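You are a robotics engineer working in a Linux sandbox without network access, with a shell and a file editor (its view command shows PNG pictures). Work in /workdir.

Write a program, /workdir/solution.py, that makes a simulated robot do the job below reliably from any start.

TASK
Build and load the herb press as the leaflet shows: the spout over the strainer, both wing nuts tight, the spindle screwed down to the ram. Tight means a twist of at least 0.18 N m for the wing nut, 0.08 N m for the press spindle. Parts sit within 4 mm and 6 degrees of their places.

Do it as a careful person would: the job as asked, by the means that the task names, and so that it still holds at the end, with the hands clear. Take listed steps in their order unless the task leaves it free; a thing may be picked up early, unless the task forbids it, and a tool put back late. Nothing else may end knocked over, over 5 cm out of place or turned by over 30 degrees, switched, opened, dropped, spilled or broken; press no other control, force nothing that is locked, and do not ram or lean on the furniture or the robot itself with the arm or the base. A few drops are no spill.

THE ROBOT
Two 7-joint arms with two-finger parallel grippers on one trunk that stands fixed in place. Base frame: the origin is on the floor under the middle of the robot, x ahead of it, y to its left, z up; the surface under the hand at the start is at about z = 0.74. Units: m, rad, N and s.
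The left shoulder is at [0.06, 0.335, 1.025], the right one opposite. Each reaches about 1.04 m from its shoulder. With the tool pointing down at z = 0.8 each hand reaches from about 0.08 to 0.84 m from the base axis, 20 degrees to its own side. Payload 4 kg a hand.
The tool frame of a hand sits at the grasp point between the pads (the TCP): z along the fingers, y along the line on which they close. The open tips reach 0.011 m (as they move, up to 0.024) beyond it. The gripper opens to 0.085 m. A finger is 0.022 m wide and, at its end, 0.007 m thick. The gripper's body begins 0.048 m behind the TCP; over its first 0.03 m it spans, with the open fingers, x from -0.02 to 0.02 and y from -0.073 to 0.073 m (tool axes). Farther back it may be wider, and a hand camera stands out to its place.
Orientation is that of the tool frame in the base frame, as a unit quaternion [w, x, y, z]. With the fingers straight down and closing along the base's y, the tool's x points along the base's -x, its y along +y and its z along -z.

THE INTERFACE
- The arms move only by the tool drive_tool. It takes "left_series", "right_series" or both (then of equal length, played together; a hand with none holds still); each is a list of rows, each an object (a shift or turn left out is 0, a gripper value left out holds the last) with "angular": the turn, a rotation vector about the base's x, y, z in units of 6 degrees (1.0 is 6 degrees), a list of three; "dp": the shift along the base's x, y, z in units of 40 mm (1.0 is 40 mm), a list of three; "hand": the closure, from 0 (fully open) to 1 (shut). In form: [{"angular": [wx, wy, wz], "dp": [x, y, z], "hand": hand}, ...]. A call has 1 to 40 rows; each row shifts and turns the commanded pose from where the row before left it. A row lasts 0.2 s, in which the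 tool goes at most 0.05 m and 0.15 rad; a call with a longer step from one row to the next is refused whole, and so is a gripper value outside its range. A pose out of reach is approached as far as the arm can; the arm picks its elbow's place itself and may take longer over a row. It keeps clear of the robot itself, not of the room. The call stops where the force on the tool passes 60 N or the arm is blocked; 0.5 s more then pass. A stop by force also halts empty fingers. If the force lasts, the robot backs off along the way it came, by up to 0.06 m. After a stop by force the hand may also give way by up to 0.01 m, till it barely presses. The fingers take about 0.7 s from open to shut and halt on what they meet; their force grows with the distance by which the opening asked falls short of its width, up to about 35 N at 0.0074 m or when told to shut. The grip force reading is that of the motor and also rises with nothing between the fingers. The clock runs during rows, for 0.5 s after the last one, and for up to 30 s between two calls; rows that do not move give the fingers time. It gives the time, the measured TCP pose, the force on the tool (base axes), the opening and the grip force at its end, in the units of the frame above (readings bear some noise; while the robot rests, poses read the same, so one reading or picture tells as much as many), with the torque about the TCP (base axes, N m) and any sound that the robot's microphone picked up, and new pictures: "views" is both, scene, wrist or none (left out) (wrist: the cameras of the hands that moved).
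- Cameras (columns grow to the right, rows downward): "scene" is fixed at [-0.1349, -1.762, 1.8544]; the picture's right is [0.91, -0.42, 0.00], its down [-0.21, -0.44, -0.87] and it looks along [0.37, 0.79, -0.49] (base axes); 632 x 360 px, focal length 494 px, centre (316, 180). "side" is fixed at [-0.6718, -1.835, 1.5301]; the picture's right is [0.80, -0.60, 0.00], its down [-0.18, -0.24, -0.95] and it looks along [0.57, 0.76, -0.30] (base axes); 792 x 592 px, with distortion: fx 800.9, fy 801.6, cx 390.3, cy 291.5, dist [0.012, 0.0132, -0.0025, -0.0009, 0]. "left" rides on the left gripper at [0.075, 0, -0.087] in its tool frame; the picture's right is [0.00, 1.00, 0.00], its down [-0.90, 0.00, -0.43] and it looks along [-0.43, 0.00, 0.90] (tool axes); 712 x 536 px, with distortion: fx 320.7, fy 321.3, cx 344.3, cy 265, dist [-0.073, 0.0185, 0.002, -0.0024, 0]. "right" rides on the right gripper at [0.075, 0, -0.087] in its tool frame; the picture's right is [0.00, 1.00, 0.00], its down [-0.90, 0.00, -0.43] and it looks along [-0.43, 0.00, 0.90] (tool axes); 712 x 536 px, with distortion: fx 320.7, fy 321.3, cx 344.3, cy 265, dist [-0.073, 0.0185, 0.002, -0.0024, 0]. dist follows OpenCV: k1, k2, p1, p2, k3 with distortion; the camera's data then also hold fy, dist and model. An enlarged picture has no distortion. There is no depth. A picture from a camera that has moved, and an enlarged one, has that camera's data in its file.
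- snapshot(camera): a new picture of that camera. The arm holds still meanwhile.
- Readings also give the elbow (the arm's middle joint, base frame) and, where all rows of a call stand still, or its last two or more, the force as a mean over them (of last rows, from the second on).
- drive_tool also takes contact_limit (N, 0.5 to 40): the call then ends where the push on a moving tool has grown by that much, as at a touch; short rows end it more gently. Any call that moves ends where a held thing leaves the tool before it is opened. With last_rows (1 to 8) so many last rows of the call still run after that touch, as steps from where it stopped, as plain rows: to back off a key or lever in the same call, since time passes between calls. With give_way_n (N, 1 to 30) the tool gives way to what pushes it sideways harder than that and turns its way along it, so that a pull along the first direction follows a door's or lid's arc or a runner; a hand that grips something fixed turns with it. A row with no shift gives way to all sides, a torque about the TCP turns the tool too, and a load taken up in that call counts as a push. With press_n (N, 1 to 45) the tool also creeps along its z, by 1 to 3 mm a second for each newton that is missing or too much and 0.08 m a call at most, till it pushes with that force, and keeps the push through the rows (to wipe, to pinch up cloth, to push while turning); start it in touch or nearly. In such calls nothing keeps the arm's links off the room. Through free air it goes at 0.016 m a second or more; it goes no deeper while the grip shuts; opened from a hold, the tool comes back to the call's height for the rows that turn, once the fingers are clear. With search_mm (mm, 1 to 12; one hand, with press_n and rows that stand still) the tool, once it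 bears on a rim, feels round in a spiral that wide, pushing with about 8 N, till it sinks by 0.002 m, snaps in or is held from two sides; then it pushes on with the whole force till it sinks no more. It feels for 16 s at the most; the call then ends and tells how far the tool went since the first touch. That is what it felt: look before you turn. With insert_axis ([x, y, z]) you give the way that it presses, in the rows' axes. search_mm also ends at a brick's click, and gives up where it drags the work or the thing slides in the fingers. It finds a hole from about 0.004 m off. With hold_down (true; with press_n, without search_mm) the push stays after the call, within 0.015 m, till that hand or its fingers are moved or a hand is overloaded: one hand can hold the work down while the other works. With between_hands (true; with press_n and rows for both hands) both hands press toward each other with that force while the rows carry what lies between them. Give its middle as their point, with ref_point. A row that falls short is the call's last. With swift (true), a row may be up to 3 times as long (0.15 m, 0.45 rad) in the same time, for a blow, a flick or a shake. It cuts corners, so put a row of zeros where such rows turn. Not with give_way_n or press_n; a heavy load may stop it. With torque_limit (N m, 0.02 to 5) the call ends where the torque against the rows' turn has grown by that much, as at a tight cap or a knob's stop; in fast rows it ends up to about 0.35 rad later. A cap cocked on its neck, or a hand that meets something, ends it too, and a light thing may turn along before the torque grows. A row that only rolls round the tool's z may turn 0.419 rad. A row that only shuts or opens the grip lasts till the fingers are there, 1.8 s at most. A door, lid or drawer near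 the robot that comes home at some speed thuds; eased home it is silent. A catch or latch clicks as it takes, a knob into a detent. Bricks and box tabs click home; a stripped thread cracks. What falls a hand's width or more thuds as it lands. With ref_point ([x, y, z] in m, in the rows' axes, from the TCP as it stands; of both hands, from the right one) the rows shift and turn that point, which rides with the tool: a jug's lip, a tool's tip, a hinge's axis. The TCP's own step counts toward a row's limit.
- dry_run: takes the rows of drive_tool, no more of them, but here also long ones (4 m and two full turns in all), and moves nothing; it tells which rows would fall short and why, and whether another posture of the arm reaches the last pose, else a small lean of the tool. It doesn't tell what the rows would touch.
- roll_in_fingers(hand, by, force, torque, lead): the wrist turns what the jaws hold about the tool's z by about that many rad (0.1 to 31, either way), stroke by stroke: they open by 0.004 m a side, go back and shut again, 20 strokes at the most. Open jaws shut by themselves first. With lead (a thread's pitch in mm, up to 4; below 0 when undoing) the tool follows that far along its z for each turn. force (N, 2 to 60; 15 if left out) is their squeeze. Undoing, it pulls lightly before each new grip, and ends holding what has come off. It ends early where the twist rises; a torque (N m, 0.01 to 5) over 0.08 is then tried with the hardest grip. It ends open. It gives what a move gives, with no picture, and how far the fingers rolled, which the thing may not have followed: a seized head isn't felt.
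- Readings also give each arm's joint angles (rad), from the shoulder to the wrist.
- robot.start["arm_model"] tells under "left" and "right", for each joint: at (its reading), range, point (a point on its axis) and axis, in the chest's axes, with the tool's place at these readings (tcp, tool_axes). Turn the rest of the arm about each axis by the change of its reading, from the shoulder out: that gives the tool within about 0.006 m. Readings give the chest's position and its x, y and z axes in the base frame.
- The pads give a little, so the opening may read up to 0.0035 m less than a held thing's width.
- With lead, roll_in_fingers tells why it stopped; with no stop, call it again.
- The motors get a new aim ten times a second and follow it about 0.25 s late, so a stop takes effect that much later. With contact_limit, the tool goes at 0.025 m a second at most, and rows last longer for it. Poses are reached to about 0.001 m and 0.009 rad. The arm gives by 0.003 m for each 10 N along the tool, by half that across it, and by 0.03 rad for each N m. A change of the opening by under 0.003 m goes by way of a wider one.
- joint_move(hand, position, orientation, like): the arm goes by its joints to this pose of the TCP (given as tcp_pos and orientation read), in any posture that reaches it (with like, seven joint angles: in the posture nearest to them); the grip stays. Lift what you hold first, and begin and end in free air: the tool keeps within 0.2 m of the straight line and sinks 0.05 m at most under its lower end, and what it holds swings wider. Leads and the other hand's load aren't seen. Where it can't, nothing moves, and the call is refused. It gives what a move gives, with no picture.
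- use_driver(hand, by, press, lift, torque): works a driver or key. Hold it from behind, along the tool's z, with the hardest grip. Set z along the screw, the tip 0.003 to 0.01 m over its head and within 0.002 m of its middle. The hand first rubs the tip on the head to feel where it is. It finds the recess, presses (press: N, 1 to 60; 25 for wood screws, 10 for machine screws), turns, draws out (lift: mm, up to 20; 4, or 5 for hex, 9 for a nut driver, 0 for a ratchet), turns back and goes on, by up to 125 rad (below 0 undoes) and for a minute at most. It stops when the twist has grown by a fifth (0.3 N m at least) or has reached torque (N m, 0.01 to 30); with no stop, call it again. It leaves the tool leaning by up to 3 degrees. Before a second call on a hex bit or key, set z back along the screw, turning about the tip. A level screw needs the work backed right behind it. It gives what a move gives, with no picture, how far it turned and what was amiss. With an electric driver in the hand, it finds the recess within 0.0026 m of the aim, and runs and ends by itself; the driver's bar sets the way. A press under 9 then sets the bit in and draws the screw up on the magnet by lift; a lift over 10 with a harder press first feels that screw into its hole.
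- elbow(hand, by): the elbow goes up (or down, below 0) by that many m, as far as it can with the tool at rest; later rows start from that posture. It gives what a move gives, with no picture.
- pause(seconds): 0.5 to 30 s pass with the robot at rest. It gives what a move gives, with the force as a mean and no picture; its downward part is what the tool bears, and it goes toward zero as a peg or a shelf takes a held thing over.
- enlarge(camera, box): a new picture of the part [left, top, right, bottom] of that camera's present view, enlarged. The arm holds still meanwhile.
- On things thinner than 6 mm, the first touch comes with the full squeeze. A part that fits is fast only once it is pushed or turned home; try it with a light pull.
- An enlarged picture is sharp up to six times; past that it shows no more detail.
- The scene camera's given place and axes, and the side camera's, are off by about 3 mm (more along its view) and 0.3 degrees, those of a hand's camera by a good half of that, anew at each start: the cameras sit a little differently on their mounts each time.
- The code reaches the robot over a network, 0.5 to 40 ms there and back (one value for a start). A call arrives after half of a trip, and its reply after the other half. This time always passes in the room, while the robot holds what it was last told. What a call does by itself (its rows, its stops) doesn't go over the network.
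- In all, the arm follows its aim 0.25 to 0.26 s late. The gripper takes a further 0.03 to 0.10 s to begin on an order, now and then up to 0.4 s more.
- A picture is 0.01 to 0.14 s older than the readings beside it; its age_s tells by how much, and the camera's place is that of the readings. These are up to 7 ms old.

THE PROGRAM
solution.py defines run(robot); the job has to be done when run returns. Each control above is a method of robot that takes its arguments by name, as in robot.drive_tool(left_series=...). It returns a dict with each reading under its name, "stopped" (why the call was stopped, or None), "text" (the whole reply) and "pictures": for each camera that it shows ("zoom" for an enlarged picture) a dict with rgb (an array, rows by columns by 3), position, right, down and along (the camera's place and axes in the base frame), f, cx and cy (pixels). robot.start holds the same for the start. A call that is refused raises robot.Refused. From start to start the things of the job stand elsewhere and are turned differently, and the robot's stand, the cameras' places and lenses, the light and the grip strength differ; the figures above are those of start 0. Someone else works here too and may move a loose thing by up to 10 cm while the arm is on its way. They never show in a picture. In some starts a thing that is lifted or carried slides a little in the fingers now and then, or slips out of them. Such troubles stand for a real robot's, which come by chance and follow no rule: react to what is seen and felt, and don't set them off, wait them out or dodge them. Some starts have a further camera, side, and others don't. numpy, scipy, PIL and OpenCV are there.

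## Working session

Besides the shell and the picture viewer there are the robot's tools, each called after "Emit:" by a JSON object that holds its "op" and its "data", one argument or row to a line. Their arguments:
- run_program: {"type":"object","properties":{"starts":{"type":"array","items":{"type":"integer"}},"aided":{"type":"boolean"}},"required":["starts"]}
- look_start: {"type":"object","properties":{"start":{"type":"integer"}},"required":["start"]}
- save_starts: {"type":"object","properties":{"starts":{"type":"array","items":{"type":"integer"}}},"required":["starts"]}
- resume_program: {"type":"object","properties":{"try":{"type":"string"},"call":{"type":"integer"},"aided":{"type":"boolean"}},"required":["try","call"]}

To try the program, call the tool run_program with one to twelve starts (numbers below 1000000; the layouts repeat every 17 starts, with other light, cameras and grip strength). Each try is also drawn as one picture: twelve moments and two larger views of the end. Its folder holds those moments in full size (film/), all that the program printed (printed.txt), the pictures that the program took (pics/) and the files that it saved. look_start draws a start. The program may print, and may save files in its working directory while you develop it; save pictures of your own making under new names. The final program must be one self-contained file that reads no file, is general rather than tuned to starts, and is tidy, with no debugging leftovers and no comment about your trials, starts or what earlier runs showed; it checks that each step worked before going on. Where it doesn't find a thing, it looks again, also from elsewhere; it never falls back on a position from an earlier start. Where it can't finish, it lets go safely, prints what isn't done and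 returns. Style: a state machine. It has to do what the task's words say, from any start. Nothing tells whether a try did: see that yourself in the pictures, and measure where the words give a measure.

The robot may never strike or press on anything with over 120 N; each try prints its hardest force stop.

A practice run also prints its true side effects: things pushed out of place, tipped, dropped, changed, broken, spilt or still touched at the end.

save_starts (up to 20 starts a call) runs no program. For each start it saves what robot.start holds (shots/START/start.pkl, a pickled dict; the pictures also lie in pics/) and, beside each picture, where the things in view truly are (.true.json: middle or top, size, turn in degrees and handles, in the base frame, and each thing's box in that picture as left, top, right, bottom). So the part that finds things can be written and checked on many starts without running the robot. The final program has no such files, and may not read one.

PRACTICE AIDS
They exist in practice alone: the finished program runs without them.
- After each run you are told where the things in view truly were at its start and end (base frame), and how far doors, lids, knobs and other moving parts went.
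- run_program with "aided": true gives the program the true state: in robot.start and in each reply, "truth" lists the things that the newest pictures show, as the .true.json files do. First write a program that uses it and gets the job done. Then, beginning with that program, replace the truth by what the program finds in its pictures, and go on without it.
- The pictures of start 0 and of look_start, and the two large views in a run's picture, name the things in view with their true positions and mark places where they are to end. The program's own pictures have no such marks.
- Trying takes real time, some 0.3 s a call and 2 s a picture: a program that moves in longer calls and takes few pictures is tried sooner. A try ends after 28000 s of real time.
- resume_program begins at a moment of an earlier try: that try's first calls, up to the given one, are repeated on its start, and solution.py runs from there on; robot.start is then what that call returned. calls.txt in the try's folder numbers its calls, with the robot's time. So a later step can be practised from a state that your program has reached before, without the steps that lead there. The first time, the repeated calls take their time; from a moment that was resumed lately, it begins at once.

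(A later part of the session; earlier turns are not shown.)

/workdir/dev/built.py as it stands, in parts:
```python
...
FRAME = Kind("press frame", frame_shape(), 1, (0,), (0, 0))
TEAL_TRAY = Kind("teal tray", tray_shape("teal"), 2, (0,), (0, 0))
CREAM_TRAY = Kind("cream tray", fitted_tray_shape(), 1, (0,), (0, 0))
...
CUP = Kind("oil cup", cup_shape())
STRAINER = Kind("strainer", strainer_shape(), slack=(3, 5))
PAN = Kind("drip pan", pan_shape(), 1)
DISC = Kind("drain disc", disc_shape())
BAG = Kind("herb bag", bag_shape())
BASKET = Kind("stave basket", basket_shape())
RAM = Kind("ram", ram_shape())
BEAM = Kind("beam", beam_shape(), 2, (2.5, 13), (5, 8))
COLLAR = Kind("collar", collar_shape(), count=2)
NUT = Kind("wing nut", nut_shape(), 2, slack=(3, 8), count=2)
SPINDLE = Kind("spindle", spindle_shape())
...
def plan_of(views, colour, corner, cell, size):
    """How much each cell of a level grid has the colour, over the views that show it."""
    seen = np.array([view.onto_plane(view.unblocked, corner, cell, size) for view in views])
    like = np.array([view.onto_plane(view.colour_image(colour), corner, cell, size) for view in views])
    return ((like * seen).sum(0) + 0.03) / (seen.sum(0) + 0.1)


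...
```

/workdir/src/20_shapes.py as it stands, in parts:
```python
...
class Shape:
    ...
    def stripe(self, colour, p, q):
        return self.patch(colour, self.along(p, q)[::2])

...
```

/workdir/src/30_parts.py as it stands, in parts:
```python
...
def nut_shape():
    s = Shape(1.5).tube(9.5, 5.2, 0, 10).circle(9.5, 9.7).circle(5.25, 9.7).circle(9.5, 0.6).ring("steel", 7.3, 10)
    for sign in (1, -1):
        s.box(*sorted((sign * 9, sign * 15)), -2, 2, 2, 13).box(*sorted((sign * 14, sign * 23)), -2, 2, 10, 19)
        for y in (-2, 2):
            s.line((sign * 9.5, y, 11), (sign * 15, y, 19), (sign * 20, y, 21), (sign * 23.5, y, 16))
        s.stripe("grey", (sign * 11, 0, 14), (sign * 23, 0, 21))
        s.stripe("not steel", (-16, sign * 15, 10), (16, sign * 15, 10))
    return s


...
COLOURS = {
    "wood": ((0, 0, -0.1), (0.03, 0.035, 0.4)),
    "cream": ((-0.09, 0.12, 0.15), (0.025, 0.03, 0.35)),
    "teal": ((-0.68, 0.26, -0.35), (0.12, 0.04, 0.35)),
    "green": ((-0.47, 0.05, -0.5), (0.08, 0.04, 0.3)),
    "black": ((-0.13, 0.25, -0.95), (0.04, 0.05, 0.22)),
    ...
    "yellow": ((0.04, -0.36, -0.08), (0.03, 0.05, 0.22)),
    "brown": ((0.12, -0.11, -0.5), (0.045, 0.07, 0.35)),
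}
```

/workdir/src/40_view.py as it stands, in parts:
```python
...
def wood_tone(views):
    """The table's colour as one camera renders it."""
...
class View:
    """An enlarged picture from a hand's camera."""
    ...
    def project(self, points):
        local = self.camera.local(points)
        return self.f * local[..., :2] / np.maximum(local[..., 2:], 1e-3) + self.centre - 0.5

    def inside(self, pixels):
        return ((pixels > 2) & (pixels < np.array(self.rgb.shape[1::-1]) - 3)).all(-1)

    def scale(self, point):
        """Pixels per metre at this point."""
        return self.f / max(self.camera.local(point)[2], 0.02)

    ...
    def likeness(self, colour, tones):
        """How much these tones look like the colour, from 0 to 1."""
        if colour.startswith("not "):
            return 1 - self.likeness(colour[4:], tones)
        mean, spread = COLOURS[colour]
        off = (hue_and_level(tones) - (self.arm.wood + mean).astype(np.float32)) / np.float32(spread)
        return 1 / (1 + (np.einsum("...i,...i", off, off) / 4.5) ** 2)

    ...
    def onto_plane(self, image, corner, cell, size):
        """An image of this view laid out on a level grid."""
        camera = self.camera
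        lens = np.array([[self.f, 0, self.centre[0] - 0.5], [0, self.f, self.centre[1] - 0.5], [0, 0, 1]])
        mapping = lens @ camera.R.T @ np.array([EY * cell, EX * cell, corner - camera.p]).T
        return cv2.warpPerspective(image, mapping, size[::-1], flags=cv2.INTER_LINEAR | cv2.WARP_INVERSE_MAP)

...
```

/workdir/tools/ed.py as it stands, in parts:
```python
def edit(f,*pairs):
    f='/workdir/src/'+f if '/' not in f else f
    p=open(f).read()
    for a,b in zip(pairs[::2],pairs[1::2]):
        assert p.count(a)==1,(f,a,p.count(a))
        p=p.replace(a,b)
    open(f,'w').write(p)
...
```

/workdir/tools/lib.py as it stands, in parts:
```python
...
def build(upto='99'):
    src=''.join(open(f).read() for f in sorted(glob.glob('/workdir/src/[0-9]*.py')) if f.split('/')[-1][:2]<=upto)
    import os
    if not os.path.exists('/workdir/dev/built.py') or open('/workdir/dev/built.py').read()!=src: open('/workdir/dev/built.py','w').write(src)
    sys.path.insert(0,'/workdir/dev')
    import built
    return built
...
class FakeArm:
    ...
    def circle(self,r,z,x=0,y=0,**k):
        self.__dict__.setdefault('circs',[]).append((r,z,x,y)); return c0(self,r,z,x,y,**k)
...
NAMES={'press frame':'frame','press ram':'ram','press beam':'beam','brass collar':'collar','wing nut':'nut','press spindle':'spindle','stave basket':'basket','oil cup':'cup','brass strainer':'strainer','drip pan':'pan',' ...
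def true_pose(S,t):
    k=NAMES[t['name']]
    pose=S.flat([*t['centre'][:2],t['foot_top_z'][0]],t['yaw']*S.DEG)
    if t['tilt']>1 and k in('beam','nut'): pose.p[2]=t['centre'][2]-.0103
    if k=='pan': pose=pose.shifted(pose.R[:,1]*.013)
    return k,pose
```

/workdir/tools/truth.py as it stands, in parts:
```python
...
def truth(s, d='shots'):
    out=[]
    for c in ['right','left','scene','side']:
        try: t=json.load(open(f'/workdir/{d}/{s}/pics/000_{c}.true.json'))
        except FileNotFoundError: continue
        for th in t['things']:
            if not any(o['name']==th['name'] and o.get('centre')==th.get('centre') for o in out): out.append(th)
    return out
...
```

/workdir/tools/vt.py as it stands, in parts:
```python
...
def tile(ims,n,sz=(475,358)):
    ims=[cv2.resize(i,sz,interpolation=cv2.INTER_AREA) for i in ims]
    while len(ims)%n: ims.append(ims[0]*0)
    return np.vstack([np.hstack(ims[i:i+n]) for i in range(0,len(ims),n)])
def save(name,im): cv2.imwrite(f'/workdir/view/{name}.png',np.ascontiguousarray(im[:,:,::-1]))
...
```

```bash
cd /workdir && cat tools/lib.py tools/ed.py tools/truth.py tools/vt.py dev/mini.py dev/survey_run.py dev/t10.py
```

```text
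import glob,pickle,sys,math,json
sys.path.insert(0,'/workdir/tools')
from vt import *
from truth import truth
def build(upto='99'):
    src=''.join(open(f).read() for f in sorted(glob.glob('/workdir/src/[0-9]*.py')) if f.split('/')[-1][:2]<=upto)
    import os
    if not os.path.exists('/workdir/dev/built.py') or open('/workdir/dev/built.py').read()!=src: open('/workdir/dev/built.py','w').write(src)
    sys.path.insert(0,'/workdir/dev')
    import built
    return built
def overlay(S,view,items,k=1,others=()):
    im=cv2.resize(view.rgb,None,fx=k,fy=k,interpolation=cv2.INTER_CUBIC)
    im=(255*(im/255.)**0.75).astype(np.uint8)
    for shape,pose in items:
        p,_=view.edges(shape,pose,others)
        for q in view.project(p): cv2.circle(im,tuple(int(v*16) for v in ((q+.5)*k-.5)),20,(255,0,0),-1,cv2.LINE_AA,4)
    return im
class FakeArm:
    def __init__(s,S,hand,gap=0.085):
        s.hand=hand; s.gap=gap; s.mount_error=S.Pose(); s.mount=S.Pose([.0751,0,-.0875],S.rot(np.array([-349.1,-349.05,1542.15])/1000))
def record(S):
    c0=S.Shape.circle
    def circle(self,r,z,x=0,y=0,**k):
        self.__dict__.setdefault('circs',[]).append((r,z,x,y)); return c0(self,r,z,x,y,**k)
    S.Shape.circle=circle
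def edge_report(S,shape,poses,views,others=(),reach=1.0,xy=0):
    rows={}
    if not isinstance(poses,list): poses=[poses]*len(views)
    for v,pose in zip(views,poses):
        pts,ac=v.edges(shape,pose,others)
        if len(pts)<8: continue
        off,con=v.find_edges(pts,ac,reach/1000)
        loc=pose.local(pts)*1000; a=ac@pose.R
        for l,aa,o,c in zip(loc,a,off,con):
            key=None
            for r,z,x,y in getattr(shape,'circs',[]):
                if abs(np.hypot(l[0]-x,l[1]-y)-r)<1e-3 and abs(l[2]-z)<1e-3: key=('circle',r,z,x,y); break
            else:
                for r,m in shape.sides:
                    x,y=m[0,:2]*1000
                    if abs(np.hypot(l[0]-x,l[1]-y)-r*1000)<1e-3: key=('side',round(r*1000,2),0,round(x),round(y)); break
            if key: rad=S.unit([l[0]-x,l[1]-y,0])
            else:
                e=shape.edge_points*1000; j=np.argmin(np.linalg.norm(e-l,axis=1)); t=shape.edge_tangents[j]
                rad=S.unit(np.cross(t,[0,0,1])); rad=rad*np.sign(rad@l); key=('line',*(rad*(rad@l))[:2].round(0).astype(int).tolist(),round(float(l[2]),1) if abs(t[2])<1e-6 else 'slope')
            rows.setdefault(key,[]).append((aa@rad,aa[2],o*1000,c,*(aa[:2]*(key[0]!='line')*xy)))
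    for k,r in sorted(rows.items(),key=str):
        r=np.array(r)
        if len(r)<8: continue
        w=r[:,3]**2/(r[:,3]**2+.12**2); x=np.zeros(4); A=r[:,[0,1,4,5]]
        for it in range(8):
            e=r[:,2]-A@x; ww=w/(1+(e/0.3)**2)
            x=np.linalg.solve(A.T@(A*ww[:,None])+0.02*np.eye(4),A.T@(ww*r[:,2]))
        print('   ',*k,'| n',len(r),('dr %.2f dz %.2f'+' dx %.2f dy %.2f'*xy)%tuple(x[:2+2*xy]),'con %.2f'%np.median(r[:,3]),'inl %.2f'%np.mean((abs(e)<.35)&(r[:,3]>.08)))
NAMES={'press frame':'frame','press ram':'ram','press beam':'beam','brass collar':'collar','wing nut':'nut','press spindle':'spindle','stave basket':'basket','oil cup':'cup','brass strainer':'strainer','drip pan':'pan','drain disc':'disc','herb bag':'bag','teal parts tray':'teal','cream parts tray':'cream'}
def true_pose(S,t):
    k=NAMES[t['name']]
    pose=S.flat([*t['centre'][:2],t['foot_top_z'][0]],t['yaw']*S.DEG)
    if t['tilt']>1 and k in('beam','nut'): pose.p[2]=t['centre'][2]-.0103
    if k=='pan': pose=pose.shifted(pose.R[:,1]*.013)
    return k,pose
def edit(f,*pairs):
    f='/workdir/src/'+f if '/' not in f else f
    p=open(f).read()
    for a,b in zip(pairs[::2],pairs[1::2]):
        assert p.count(a)==1,(f,a,p.count(a))
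        p=p.replace(a,b)
    open(f,'w').write(p)
def between(f,a,b,new):
    f='/workdir/src/'+f if '/' not in f else f
    p=open(f).read(); assert p.count(a)==1,(a,p.count(a)); i=p.index(a); j=p.index(b,i+len(a)) if b else len(p)
    open(f,'w').write(p[:i]+new+p[j:])
import json,glob,sys
def truth(s, d='shots'):
    out=[]
    for c in ['right','left','scene','side']:
        try: t=json.load(open(f'/workdir/{d}/{s}/pics/000_{c}.true.json'))
        except FileNotFoundError: continue
        for th in t['things']:
            if not any(o['name']==th['name'] and o.get('centre')==th.get('centre') for o in out): out.append(th)
    return out
if __name__=='__main__':
    import pickle
    for s in map(int,sys.argv[1:]):
        st=pickle.load(open(f'/workdir/shots/{s}/start.pkl','rb'))
        print('---',s, st['left_tcp_pos'], st['right_tcp_pos'], st['chest position'], st['chest axes'][0], list(st['pictures']))
        for th in truth(s):
            print('  %-17s'%th['name'],th.get('centre'),th.get('yaw'),th.get('tilt'),th.get('foot_top_z'), {k:v for k,v in th.items() if k not in ('name','centre','size','yaw','tilt','foot_top_z','box')} or '')
import numpy as np, cv2
def tile(ims,n,sz=(475,358)):
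    ims=[cv2.resize(i,sz,interpolation=cv2.INTER_AREA) for i in ims]
    while len(ims)%n: ims.append(ims[0]*0)
    return np.vstack([np.hstack(ims[i:i+n]) for i in range(0,len(ims),n)])
def save(name,im): cv2.imwrite(f'/workdir/view/{name}.png',np.ascontiguousarray(im[:,:,::-1]))
def proj(c,P):
    v=np.asarray(P)-c['position']; z=v@c['along']; x=v@c['right']/z; y=v@c['down']/z
    if 'dist' in c:
        k1,k2,p1,p2,k3=c['dist']; r=x*x+y*y; k=1+r*(k1+r*(k2+r*k3))
        x,y=x*k+2*p1*x*y+p2*(r+2*x*x),y*k+p1*(r+2*y*y)+2*p2*x*y
    return np.stack([c['cx']+c['f']*x,c['cy']+c.get('fy',c['f'])*y],-1)
def rect(c,o,u,v,ur,vr,s=8,grid=5):
    a=np.arange(ur[0],ur[1],1/s); b=np.arange(vr[1],vr[0],-1/s)
    P=np.array(o)+a[None,:,None]*np.array(u)/1000+b[:,None,None]*np.array(v)/1000
    m=proj(c,P).astype(np.float32)
    im=cv2.remap(c['rgb'],m[...,0],m[...,1],cv2.INTER_LINEAR)
    im=(255*(im/255.)**0.7).astype(np.uint8)
    if grid:
        o2=im.copy()
        for g in range(int(np.ceil(ur[0]/grid))*grid,int(ur[1])+1,grid):
            x=int((g-ur[0])*s); cv2.line(o2,(x,0),(x,im.shape[0]),(0,0,255) if g%(2*grid) else (255,0,0),1)
        for g in range(int(np.ceil(vr[0]/grid))*grid,int(vr[1])+1,grid):
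            y=int((vr[1]-g)*s); cv2.line(o2,(0,y),(im.shape[1],y),(0,0,255) if g%(2*grid) else (255,0,0),1)
        im=cv2.addWeighted(im,0.65,o2,0.35,0)
        for g in range(int(np.ceil(ur[0]/grid/2))*grid*2,int(ur[1])+1,grid*2): cv2.putText(im,str(g),(int((g-ur[0])*s)+2,12),0,0.4,(255,0,0),1)
        for g in range(int(np.ceil(vr[0]/grid/2))*grid*2,int(vr[1])+1,grid*2): cv2.putText(im,str(g),(2,int((vr[1]-g)*s)-2),0,0.4,(255,0,0),1)
    return im
def side(c,o,ur,vr,**k):
    d=np.array(o)-c['position']; d[2]=0; d/=np.linalg.norm(d)
    return rect(c,o,[d[1],-d[0],0],[0,0,1],ur,vr,**k)
def hcat(ims):
    h=max(i.shape[0] for i in ims); return np.hstack([np.pad(i,((0,h-i.shape[0]),(0,4),(0,0))) for i in ims])
def vcat(ims):
    w=max(i.shape[1] for i in ims); return np.vstack([np.pad(i,((0,4),(0,w-i.shape[1]),(0,0))) for i in ims])
import numpy as np, pickle, math
from scipy.spatial.transform import Rotation as Rot
R0=np.diag([-1.,1,-1])
CAM_P=np.array([0.075,0,-0.087])
def Rz(a): return Rot.from_rotvec([0,0,a]).as_matrix()
def Ry(a): return Rot.from_rotvec([0,a,0]).as_matrix()
def Rx(a): return Rot.from_rotvec([a,0,0]).as_matrix()
class Arm:
    def __init__(s,robot,hand):
        s.r=robot; s.h=hand; s.take(robot.start)
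    def take(s,r):
        s.last=r
        s.p=np.array(r[s.h+'_tcp_pos']); q=r[s.h+'_orientation']
        s.R=Rot.from_quat([q[1],q[2],q[3],q[0]]).as_matrix()
        s.q=r[s.h+'_joint angles']; s.gap=r[s.h+'_finger_gap']; s.F=np.array(r[s.h+'_ft_force']); s.M=np.array(r[s.h+'_moment'])
        return r
    def yaw(s):
        y=s.R[:,1]; return math.atan2(-y[0],y[1])
    def drive(s,rows,**k):
        return s.take(s.r.drive_tool(**{s.h+'_series':rows},**k))
    def go(s,p=None,R=None,step=0.04,turn=None,hand=None,**k):
        p=s.p if p is None else np.array(p,float); R=s.R if R is None else R
        w=Rot.from_matrix(R@s.R.T).as_rotvec() if turn is None else np.array([0,0,turn])
        d=p-s.p
        n=max(1,math.ceil(np.linalg.norm(d)/step),math.ceil(np.linalg.norm(w)/0.14))
        row={'dp':list(d/n/0.04),'angular':list(w/n/math.radians(6))}
        if hand is not None: row['hand']=hand
        while n>0:
            r=s.drive([row]*min(n,40),**k); n-=40
            if r['stopped']: print('STOP',r['stopped']); break
        return r
    def zoom(s,pt,rad):
        a=math.asin(0.43); 
        c=s.p+s.R@CAM_P; al=s.R@np.array([-math.sin(a),0,math.cos(a)]); rt=s.R[:,1]; dn=np.cross(al,rt)
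        v=np.array(pt)-c; z=v@al; cam=s.r.start['pictures'][s.h]
        x,y=v@rt/z,v@dn/z; k=1+cam['dist'][0]*(x*x+y*y)
        u=cam['cx']+cam['f']*x*k; w=cam['cy']+cam['f']*y*k; h=max(45,cam['f']*rad/z)
        H,W=cam['rgb'].shape[:2]
        box=[int(max(0,u-h*W/H)),int(max(0,w-h)),int(min(W,u+h*W/H)),int(min(H,w+h))]
        return s.r.enlarge(camera=s.h,box=box)['pictures']['zoom']
def brief(r):
    return '; '.join(l for l in r['text'].split('\n') if not any(k in l for k in('chest','elbow')))
def rodr(a,t):
    K=np.array([[0,-a[2],a[1]],[a[2],0,-a[0]],[-a[1],a[0],0]]); return np.eye(3)+math.sin(t)*K+(1-math.cos(t))*K@K
class Kin:
    def __init__(s,start,hand):
        m=start['arm_model'][hand]; C=np.array(start['chest axes']).T; c=np.array(start['chest position'])
        s.at=np.array(m['at']); s.lim=np.array(m['range']); s.pt=np.array(m['point'])@C.T+c
        s.ax=np.array(m['axis'])@C.T; s.ax/=np.linalg.norm(s.ax,axis=1)[:,None]
        s.tcp=C@np.array(m['tcp'])+c; s.Rt=C@np.array(m['tool_axes']).T; s.side=1 if hand=='left' else -1
    def fk(s,q):
        R=np.eye(3); t=np.zeros(3); P=[]; A=[]
        for i in range(7):
            P.append(R@s.pt[i]+t); A.append(R@s.ax[i])
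            Q=rodr(s.ax[i],q[i]-s.at[i]); t=t+R@(s.pt[i]-Q@s.pt[i]); R=R@Q
        return R@s.tcp+t,R@s.Rt,np.array(P),np.array(A)
    def ik(s,p,R,q0=None):
        best=None
        for j7 in (2.5,0,-2.5):
            q=s.at.copy() if q0 is None else np.array(q0); q[6]=j7
            for it in range(80):
                t,Q,P,A=s.fk(q)
                e=np.r_[p-t,0.3*Rot.from_matrix(R@Q.T).as_rotvec()]
                J=np.vstack([np.cross(A,t-P).T,0.3*A.T])
                Ji=J.T@np.linalg.inv(J@J.T+1e-4*np.eye(6))
                g=np.zeros(7); g[2]=s.at[2]-q[2]
                dq=Ji@e+(0.3*(np.eye(7)-Ji@J)@g if it<60 else 0)
                q=np.clip(q+dq/max(1,np.abs(dq).max()/0.4),s.lim[:,0]+0.03,s.lim[:,1]-0.03)
            err=np.linalg.norm(e)
            if best is None or err<best[0]-1e-4: best=(err,q)
        return best
def quat(R):
    x,y,z,w=Rot.from_matrix(R).as_quat(); return [float(w),float(x),float(y),float(z)]
def jmove(A,p,R):
    if not hasattr(A,'kin'): A.kin=Kin(A.r.start,A.h)
    e,q=A.kin.ik(np.array(p,float),R)
    try: return A.take(A.r.joint_move(hand=A.h,position=list(map(float,p)),orientation=quat(R),like=list(map(float,q))))
    except A.r.Refused as ex: print('REFUSED',p,e,ex)
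def tip(g): return math.sqrt(0.05715**2-(g/2-0.0058)**2)-0.0328
def H(g): return min(1,max(0,1-g/0.085))
def down(y): return Rz(math.radians(y))@R0
def exact(A,p,R=None):
    R=A.R if R is None else R
    for i in range(3):
        A.go(p,R)
        if np.linalg.norm((A.p-p)[:2])<0.0005: break
def short(A):
    r=A.last; extra=[l for l in r['text'].split('\n') if not l.startswith(('left','right','chest','time_s'))]
    return f"t={r['time_s']} p={A.p} gap={A.gap} gf={r[A.h+'_gripper_force']} F={A.F} M={A.M} {extra}"
def pick(A,xy,ztip,w,yaw,extra=0.012,squeeze=0.02):
    jmove(A,[xy[0],xy[1],0.98],down(yaw))
    z=ztip+tip(w)
    A.go([xy[0],xy[1],z+0.03],down(yaw),hand=H(w+extra))
    exact(A,np.array([xy[0],xy[1],z]),down(yaw))
    A.drive([{'hand':H(w-squeeze)}]); print(' grip',short(A))
    d=A.p-np.array([xy[0],xy[1],0])
    A.go([xy[0],xy[1],z+0.03]); A.go([xy[0],xy[1],1.0]); A.take(A.r.pause(seconds=1)); print(' lifted',short(A))
    return d[2]
def place(A,xy,z,w,yaw,hover=0.012,rel=True,force=6):
    jmove(A,[xy[0],xy[1],max(1.0,z+0.05)],down(yaw))
    A.go([xy[0],xy[1],z+hover],down(yaw))
    exact(A,np.array([xy[0],xy[1],z+hover]),down(yaw))
    A.r.snapshot(camera=A.h)
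    A.drive([{'dp':[0,0,-0.05]}]*int((hover+0.006)/0.002),contact_limit=force)
    print(' down, above expected',round(A.p[2]-z,4),(A.p[:2]-xy).round(4),short(A))
    if rel: release(A,w)
def release(A,w):
    A.drive([{'hand':H(w+0.01)}]); A.go([A.p[0],A.p[1],1.0],views='wrist')
def run(robot):
    import time; t0=time.time()
    L,Rr=Arm(robot,'left'),Arm(robot,'right')
    out=[]
    def both(pl,pr,R):
        rows={}; n=1
        for A,p in ((L,pl),(Rr,pr)):
            n=max(n,math.ceil(np.linalg.norm(p-A.p)/0.045),2)
        for A,p in ((L,pl),(Rr,pr)):
            w=Rot.from_matrix(R@A.R.T).as_rotvec()
            rows[A.h+'_series']=[{'dp':list((p-A.p)/n/0.04),'angular':list(w/n/math.radians(6))}]*n+[{},{}]
        r=robot.drive_tool(**rows); L.take(r); Rr.take(r)
        print(r['stopped'],(L.p-pl).round(3),(Rr.p-pr).round(3),L.q,Rr.q)
    for x,t,yl,yr in ((0.40,0,0.14,-0.44),(0.40,0,0.44,-0.14),(0.62,10,0.44,-0.14),(0.62,10,0.14,-0.44)):
        both(np.array([x,yl,1.09]),np.array([x,yr,1.09]),Ry(-math.radians(t))@R0)
        for A in (L,Rr):
            z=robot.enlarge(camera=A.h,box=[110,0,602,370])['pictures']['zoom']
            out.append((A.h,z,A.p.copy(),A.R.copy(),A.gap))
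    pickle.dump(out,open('views.pkl','wb'))
    print('real',time.time()-t0)
import sys; sys.path.insert(0,'/workdir/tools')
from lib import *
S=build('45'); from built import *
import time
np.set_printoptions(precision=1,suppress=True,linewidth=150)
K=dict(frame=FRAME,teal=TEAL_TRAY,cream=CREAM_TRAY,cup=CUP,strainer=STRAINER,pan=PAN,disc=DISC,bag=BAG,basket=BASKET,ram=RAM,beam=BEAM,collar=COLLAR,nut=NUT,spindle=SPINDLE)
for s in map(int,sys.argv[1:]):
    V=pickle.load(open(f'data/survey{s}.pkl','rb')); t0=time.time()
    arms={h:FakeArm(S,h) for h in('left','right')}
    views=[View(z,arms[h]) for h,z,p,R,g in V]
    for a in arms.values(): a.wood=wood_tone([v for v in views if v.arm is a])
    T=[(K[true_pose(S,t)[0]],true_pose(S,t)[1],t['tilt']) for t in truth(s) if t['name'] in NAMES]
    others=[]; line=[]; table=table_outline(views)
    for k in FIXTURES+PARTS:
        t1=time.time(); c=candidates(k,views,others,table)
        if k is FRAME:
            for a in arms.values(): calibrate(a,k.shape,c[0][1],[v for v in views if v.arm is a],[])
        others+=[(k.shape,p) for q,p in c[:k.count]]
        tr=[(p,tl) for kk,p,tl in T if kk is k]; good=[];bad=[]
        for q,p in c:
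            d=[(np.linalg.norm((p(k.shape.middle)-x(k.shape.middle))[:2])*1000,x,tl) for x,tl in tr]
            if d and min(d,key=lambda e:e[0])[0]<8:
                e,x,tl=min(d,key=lambda e:e[0]); dy=abs(wrap((p.yaw-x.yaw)*k.fold)/max(k.fold,1))/DEG
                if dy<30: good.append('%.2f(%.1f z%.1f y%.0f t%.0f/%d)'%(q,e,(p.p[2]-x.p[2])*1000,dy,angle_between(p.axis,EZ)/DEG,tl)); continue
            bad.append('%.2f'%q+(str((p.p[:2]*100).round())+'%.0f'%(p.yaw/DEG) if not bad else ''))
        line.append(f"{k.name.split()[-1]} {' '.join(good)}{' MISS' if len(good)<len(tr) else ''}{' x'+bad[0] if bad else ''}")
    print(s,'%.0fs'%(time.time()-t0),'; '.join(line),flush=True)
```

View /workdir/start0/pics/000_side.png

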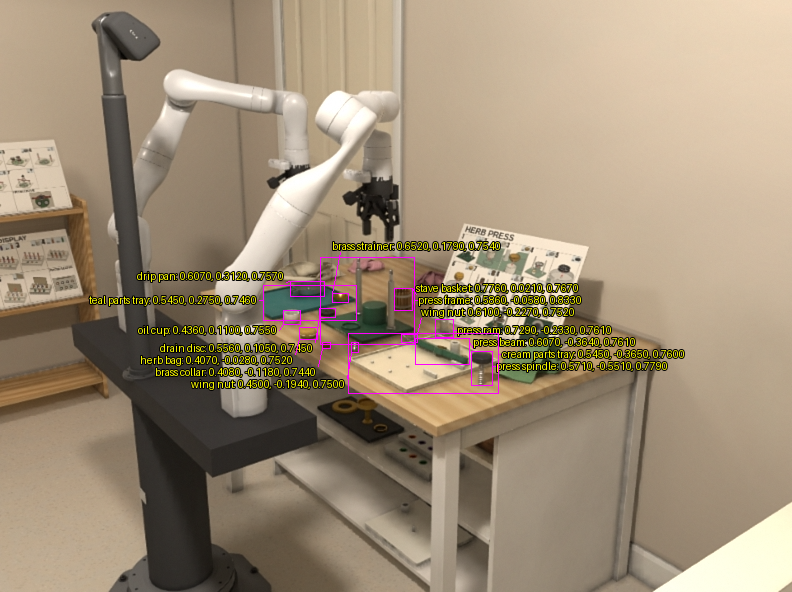

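```bash
cd /workdir && python tools/truth.py 0 7 | cut -c1-170; cat > dev/t12.py <<'E'
import sys; sys.path.insert(0,'/workdir/tools')
from lib import *
S=build('45'); from built import *
K=dict(frame=FRAME,teal=TEAL_TRAY,cream=CREAM_TRAY,cup=CUP,strainer=STRAINER,pan=PAN,disc=DISC,bag=BAG,basket=BASKET,ram=RAM,beam=BEAM,collar=COLLAR,nut=NUT,spindle=SPINDLE)
ims=[]
for s in range(17):
    im=np.full((330,520,3),235,np.uint8)
    px=lambda P:np.c_[260-P[:,1]*370,330-(P[:,0]-0.15)*370]
    for t in sorted(truth(s),key=lambda t:'tray' not in t['name']):
        if t['name'] in NAMES:
            k,p=true_pose(S,t); c=dict(frame=(0,120,0),teal=(0,150,150),cream=(200,180,140),nut=(255,0,0),collar=(200,140,0),beam=(0,200,0),spindle=(0,0,0)).get(k,(0,0,255))
            for q in px(p(K[k].shape.edge_points)): cv2.circle(im,tuple(int(v) for v in q),0,c,-1)
            if k not in('frame','teal','cream','nut','collar','beam'): cv2.putText(im,k[:4],tuple(int(v) for v in px(p.p[None])[0]+[-12,3]),0,0.35,(90,0,90),1)
        elif 'centre' in t:
            cv2.putText(im,t['name'][:12],tuple(int(v) for v in px(np.array([t['centre']]))[0]+[-20,3]),0,0.35,(120,120,120),1)
    cv2.putText(im,str(s),(5,20),0,0.7,(0,0,0),2)
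    ims.append(im)
save('plans1',tile(ims[:9],3,(520,330))); save('plans2',tile(ims[9:],3,(520,330)))
E
python dev/t12.py
```

```text
--- 0 [0.513, 0.1791, 1.0414] [0.4747, -0.265, 1.0701] [0.0001, 0.0001, 1.0248] [1.0, 0.0004, 0.0] ['scene', 'right', 'left', 'side']
  press frame       [0.586, -0.058, 0.833] -91.0 0 [0.74, 0.926] 
  oil cup           [0.436, 0.11, 0.755] 43.0 0 [0.74, 0.77] 
  brass strainer    [0.652, 0.179, 0.754] -75.0 0 [0.745, 0.763] 
  drip pan          [0.607, 0.312, 0.757] -75.0 0 [0.745, 0.769] 
  drain disc        [0.556, 0.105, 0.745] -118.0 0 [0.74, 0.751] 
  herb bag          [0.407, -0.028, 0.752] -29.0 0 [0.74, 0.765] 
  stave basket      [0.776, 0.021, 0.767] 66.0 0 [0.74, 0.795] 
  press ram         [0.729, -0.233, 0.761] -94.0 0 [0.74, 0.782] 
  press beam        [0.607, -0.364, 0.761] -88.0 20 [0.743, 0.778] 
  brass collar      [0.635, -0.418, 0.749] -167.0 0 [0.745, 0.754] 
  brass collar      [0.408, -0.118, 0.744] -99.0 0 [0.74, 0.749] 
  wing nut          [0.45, -0.194, 0.75] -126.0 0 [0.74, 0.761] 
  wing nut          [0.61, -0.227, 0.752] -58.0 14 [0.736, 0.768] 
  press spindle     [0.571, -0.551, 0.779] -100.0 0 [0.74, 0.818] 
  teal parts tray   [0.545, 0.275, 0.746] -90.0 0 [0.74, 0.752] 
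  cream parts tray  [0.545, -0.365, 0.76] -90.0 0 [0.74, 0.78] 
--- 7 [0.4362, 0.1454, 1.0812] [0.4129, -0.2029, 1.0813] [-0.0001, 0.0001, 1.0249] [1.0, 0.0, 0.0] ['scene', 'right', 'left', 'side']
  press frame       [0.627, -0.012, 0.833] -94.0 0 [0.74, 0.926] 
  oil cup           [0.571, 0.404, 0.76] 138.0 0 [0.745, 0.775] 
  brass strainer    [0.637, 0.156, 0.749] 99.0 0 [0.74, 0.758] 
  drip pan          [0.679, 0.328, 0.757] 9.0 1 [0.745, 0.77] 
  drain disc        [0.458, 0.1, 0.745] -177.0 0 [0.74, 0.751] 
  herb bag          [0.816, 0.082, 0.752] 42.0 0 [0.74, 0.765] 
  stave basket      [0.439, -0.042, 0.767] -25.0 0 [0.74, 0.795] 
  press ram         [0.61, -0.28, 0.766] -90.0 0 [0.745, 0.787] 
  press beam        [0.586, -0.447, 0.761] 92.0 7 [0.74, 0.781] 
  brass collar      [0.414, -0.354, 0.744] 155.0 0 [0.74, 0.749] 
  brass collar      [0.431, -0.399, 0.744] 99.0 0 [0.74, 0.749] 
  wing nut          [0.77, -0.018, 0.75] -2.0 0 [0.74, 0.761] 
  wing nut          [0.54, -0.173, 0.75] -15.0 0 [0.74, 0.761] 
  press spindle     [0.705, -0.25, 0.784] -74.0 0 [0.745, 0.823] 
  cream parts tray  [0.595, -0.315, 0.76] -90.0 0 [0.74, 0.78] 
  teal parts tray   [0.579, 0.333, 0.746] -87.0 0 [0.74, 0.752] 
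```

View /workdir/view/plans1.png

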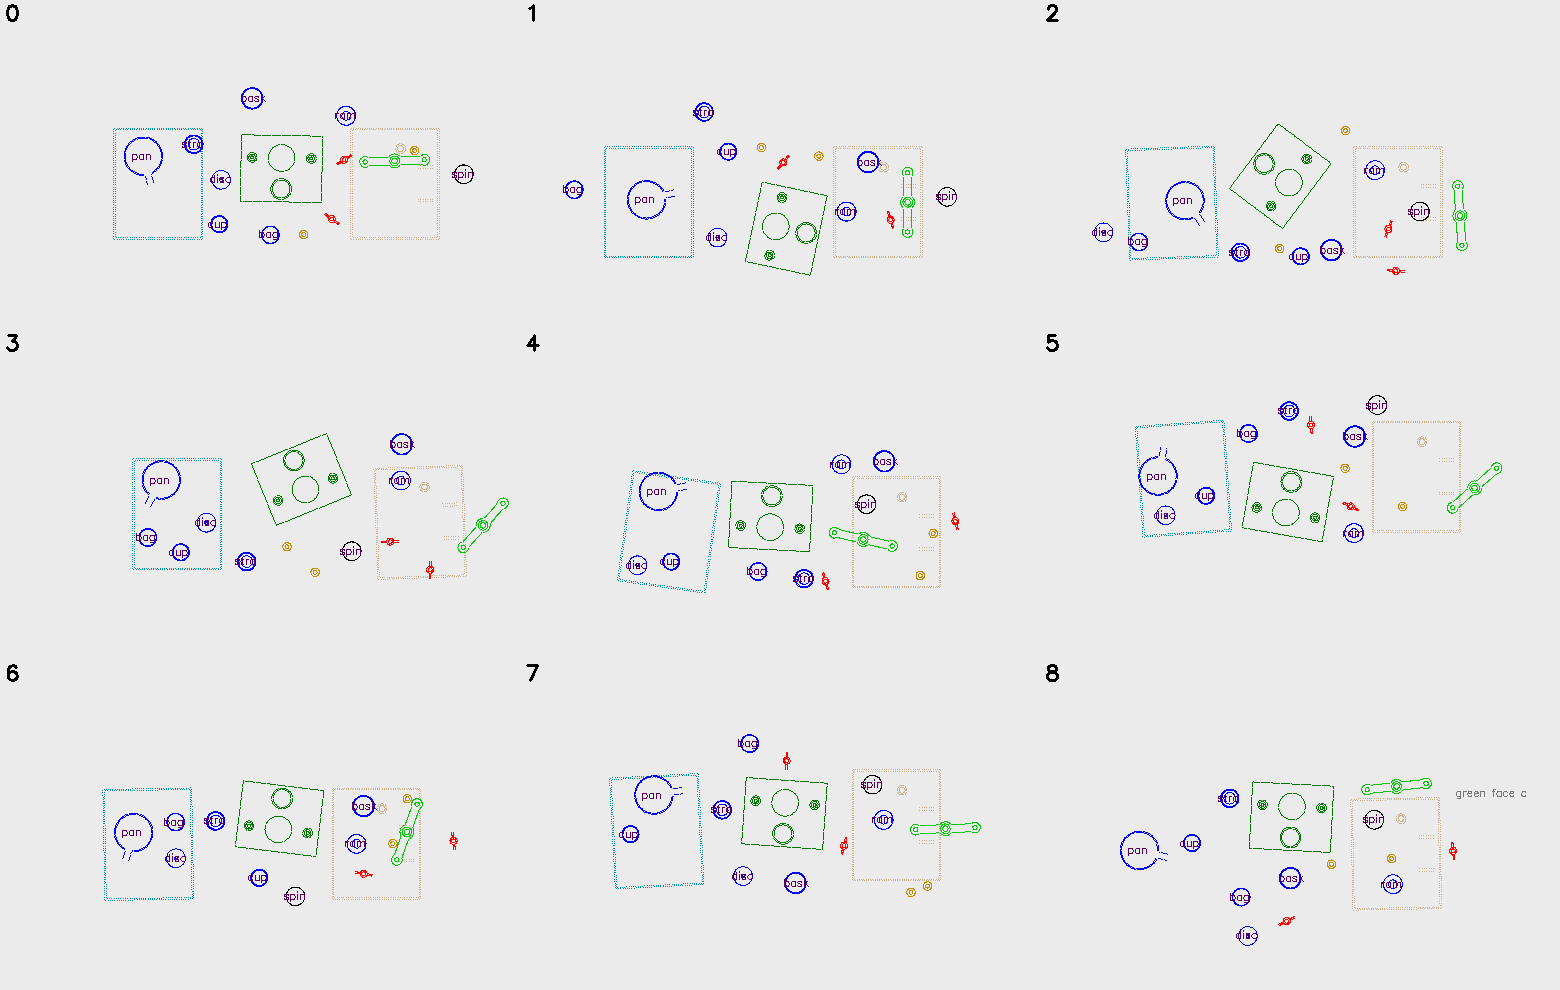

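View /workdir/view/plans2.png

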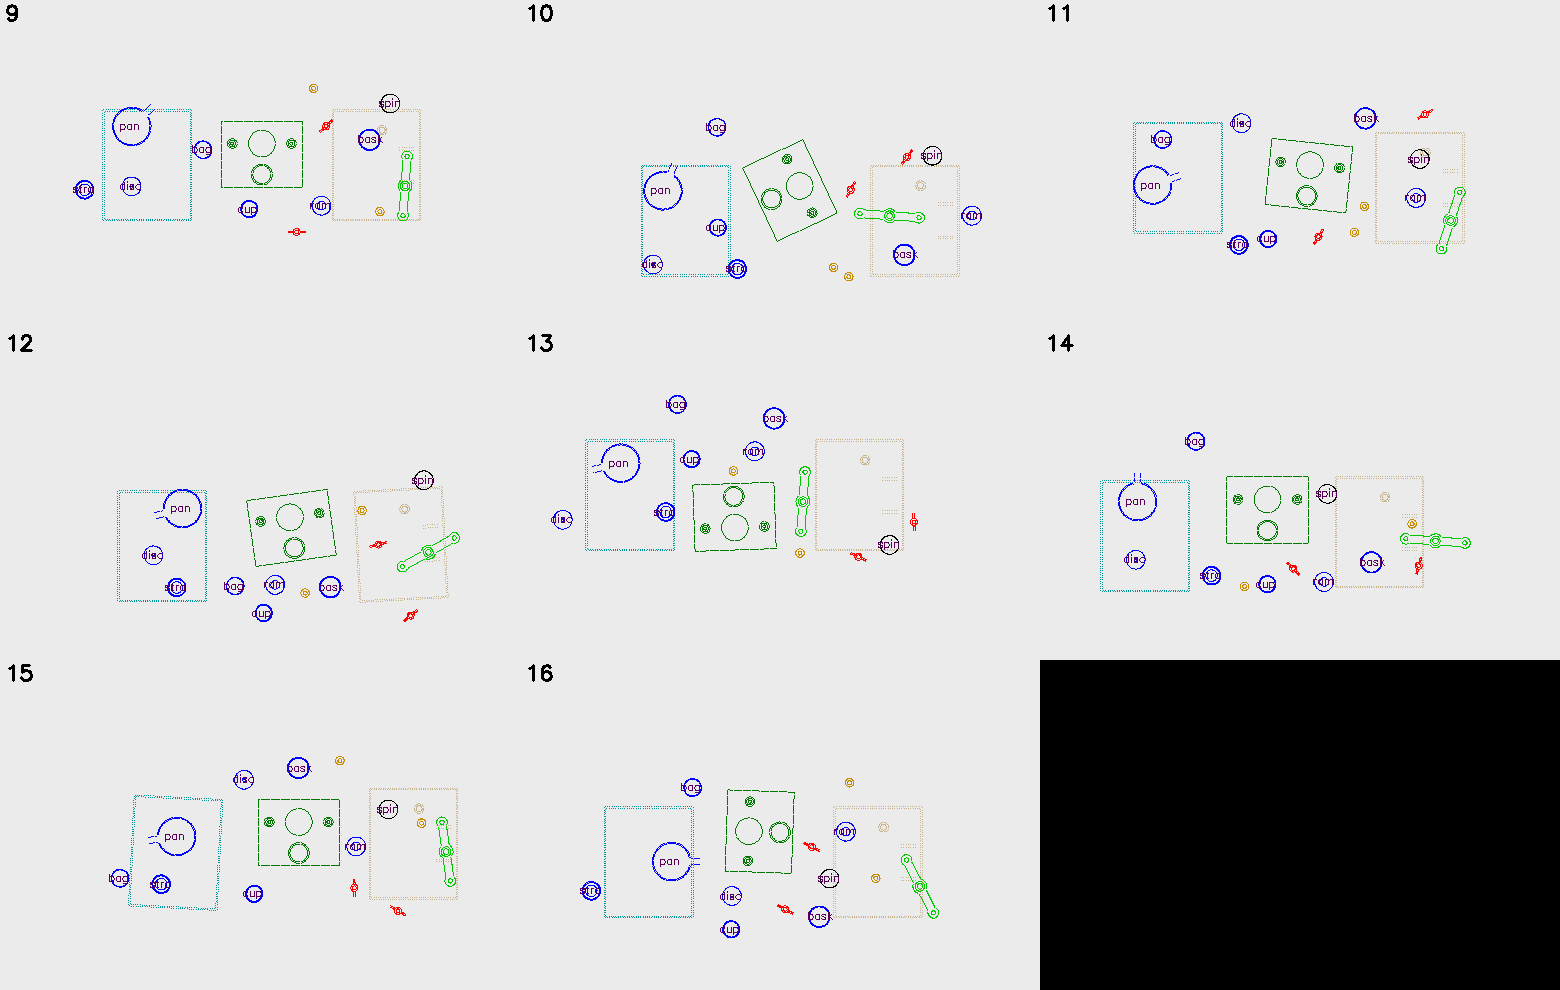

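```bash
cd /workdir && python - <<'E'
import sys; sys.path.insert(0,'tools')
from ed import *
edit('30_parts.py','''s.stripe("not steel", (-16, sign * 15, 10), (16, sign * 15, 10))''','''s.stripe("ground", (-20, sign * 16, 5), (20, sign * 16, 5))''',
'''    "brown": ((0.12, -0.11, -0.5), (0.045, 0.07, 0.35)),
}''','''    "brown": ((0.12, -0.11, -0.5), (0.045, 0.07, 0.35)),
}
GROUNDS = ("wood", "cream", "teal", "green")''')
edit('40_view.py','''        mean, spread = COLOURS[colour]
''','''        if colour == "ground":
            return np.max([self.likeness(ground, tones) for ground in GROUNDS], axis=0)
        mean, spread = COLOURS[colour]
''')
E
cat > dev/t13.py <<'E'
import sys; sys.path.insert(0,'/workdir/tools')
from lib import *
S=build('45'); from built import *
ims=[]
for s in map(int,sys.argv[1:]):
    V=pickle.load(open(f'data/survey{s}.pkl','rb'))
    arms={h:FakeArm(S,h) for h in('left','right')}
    views=[View(z,arms[h]) for h,z,p,R,g in V]
    for a in arms.values(): a.wood=wood_tone([v for v in views if v.arm is a])
    for t in truth(s):
        if t['name']=='wing nut':
            k,p=true_pose(S,t)
            v=max(views,key=lambda v:v.inside(v.project(p.p))*v.scale(p.p))
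            c=np.r_[p.p[:2]-0.04,0.752]
            a=v.onto_plane(v.rgb,c,0.0005,(160,160))
            pl=[cv2.resize(plan_of(views,col,c,0.002,(40,40)),(160,160),interpolation=0) for col in('steel','grey','ground')]
            ims.append(np.hstack([a]+[np.repeat((255*x).astype(np.uint8)[...,None],3,2) for x in pl[::2]]))
save('nuts',tile(ims,3,(480,160)))
E
python dev/t13.py 0 1 2 3 4 5 6 7 8
```

```text
(no output)
```

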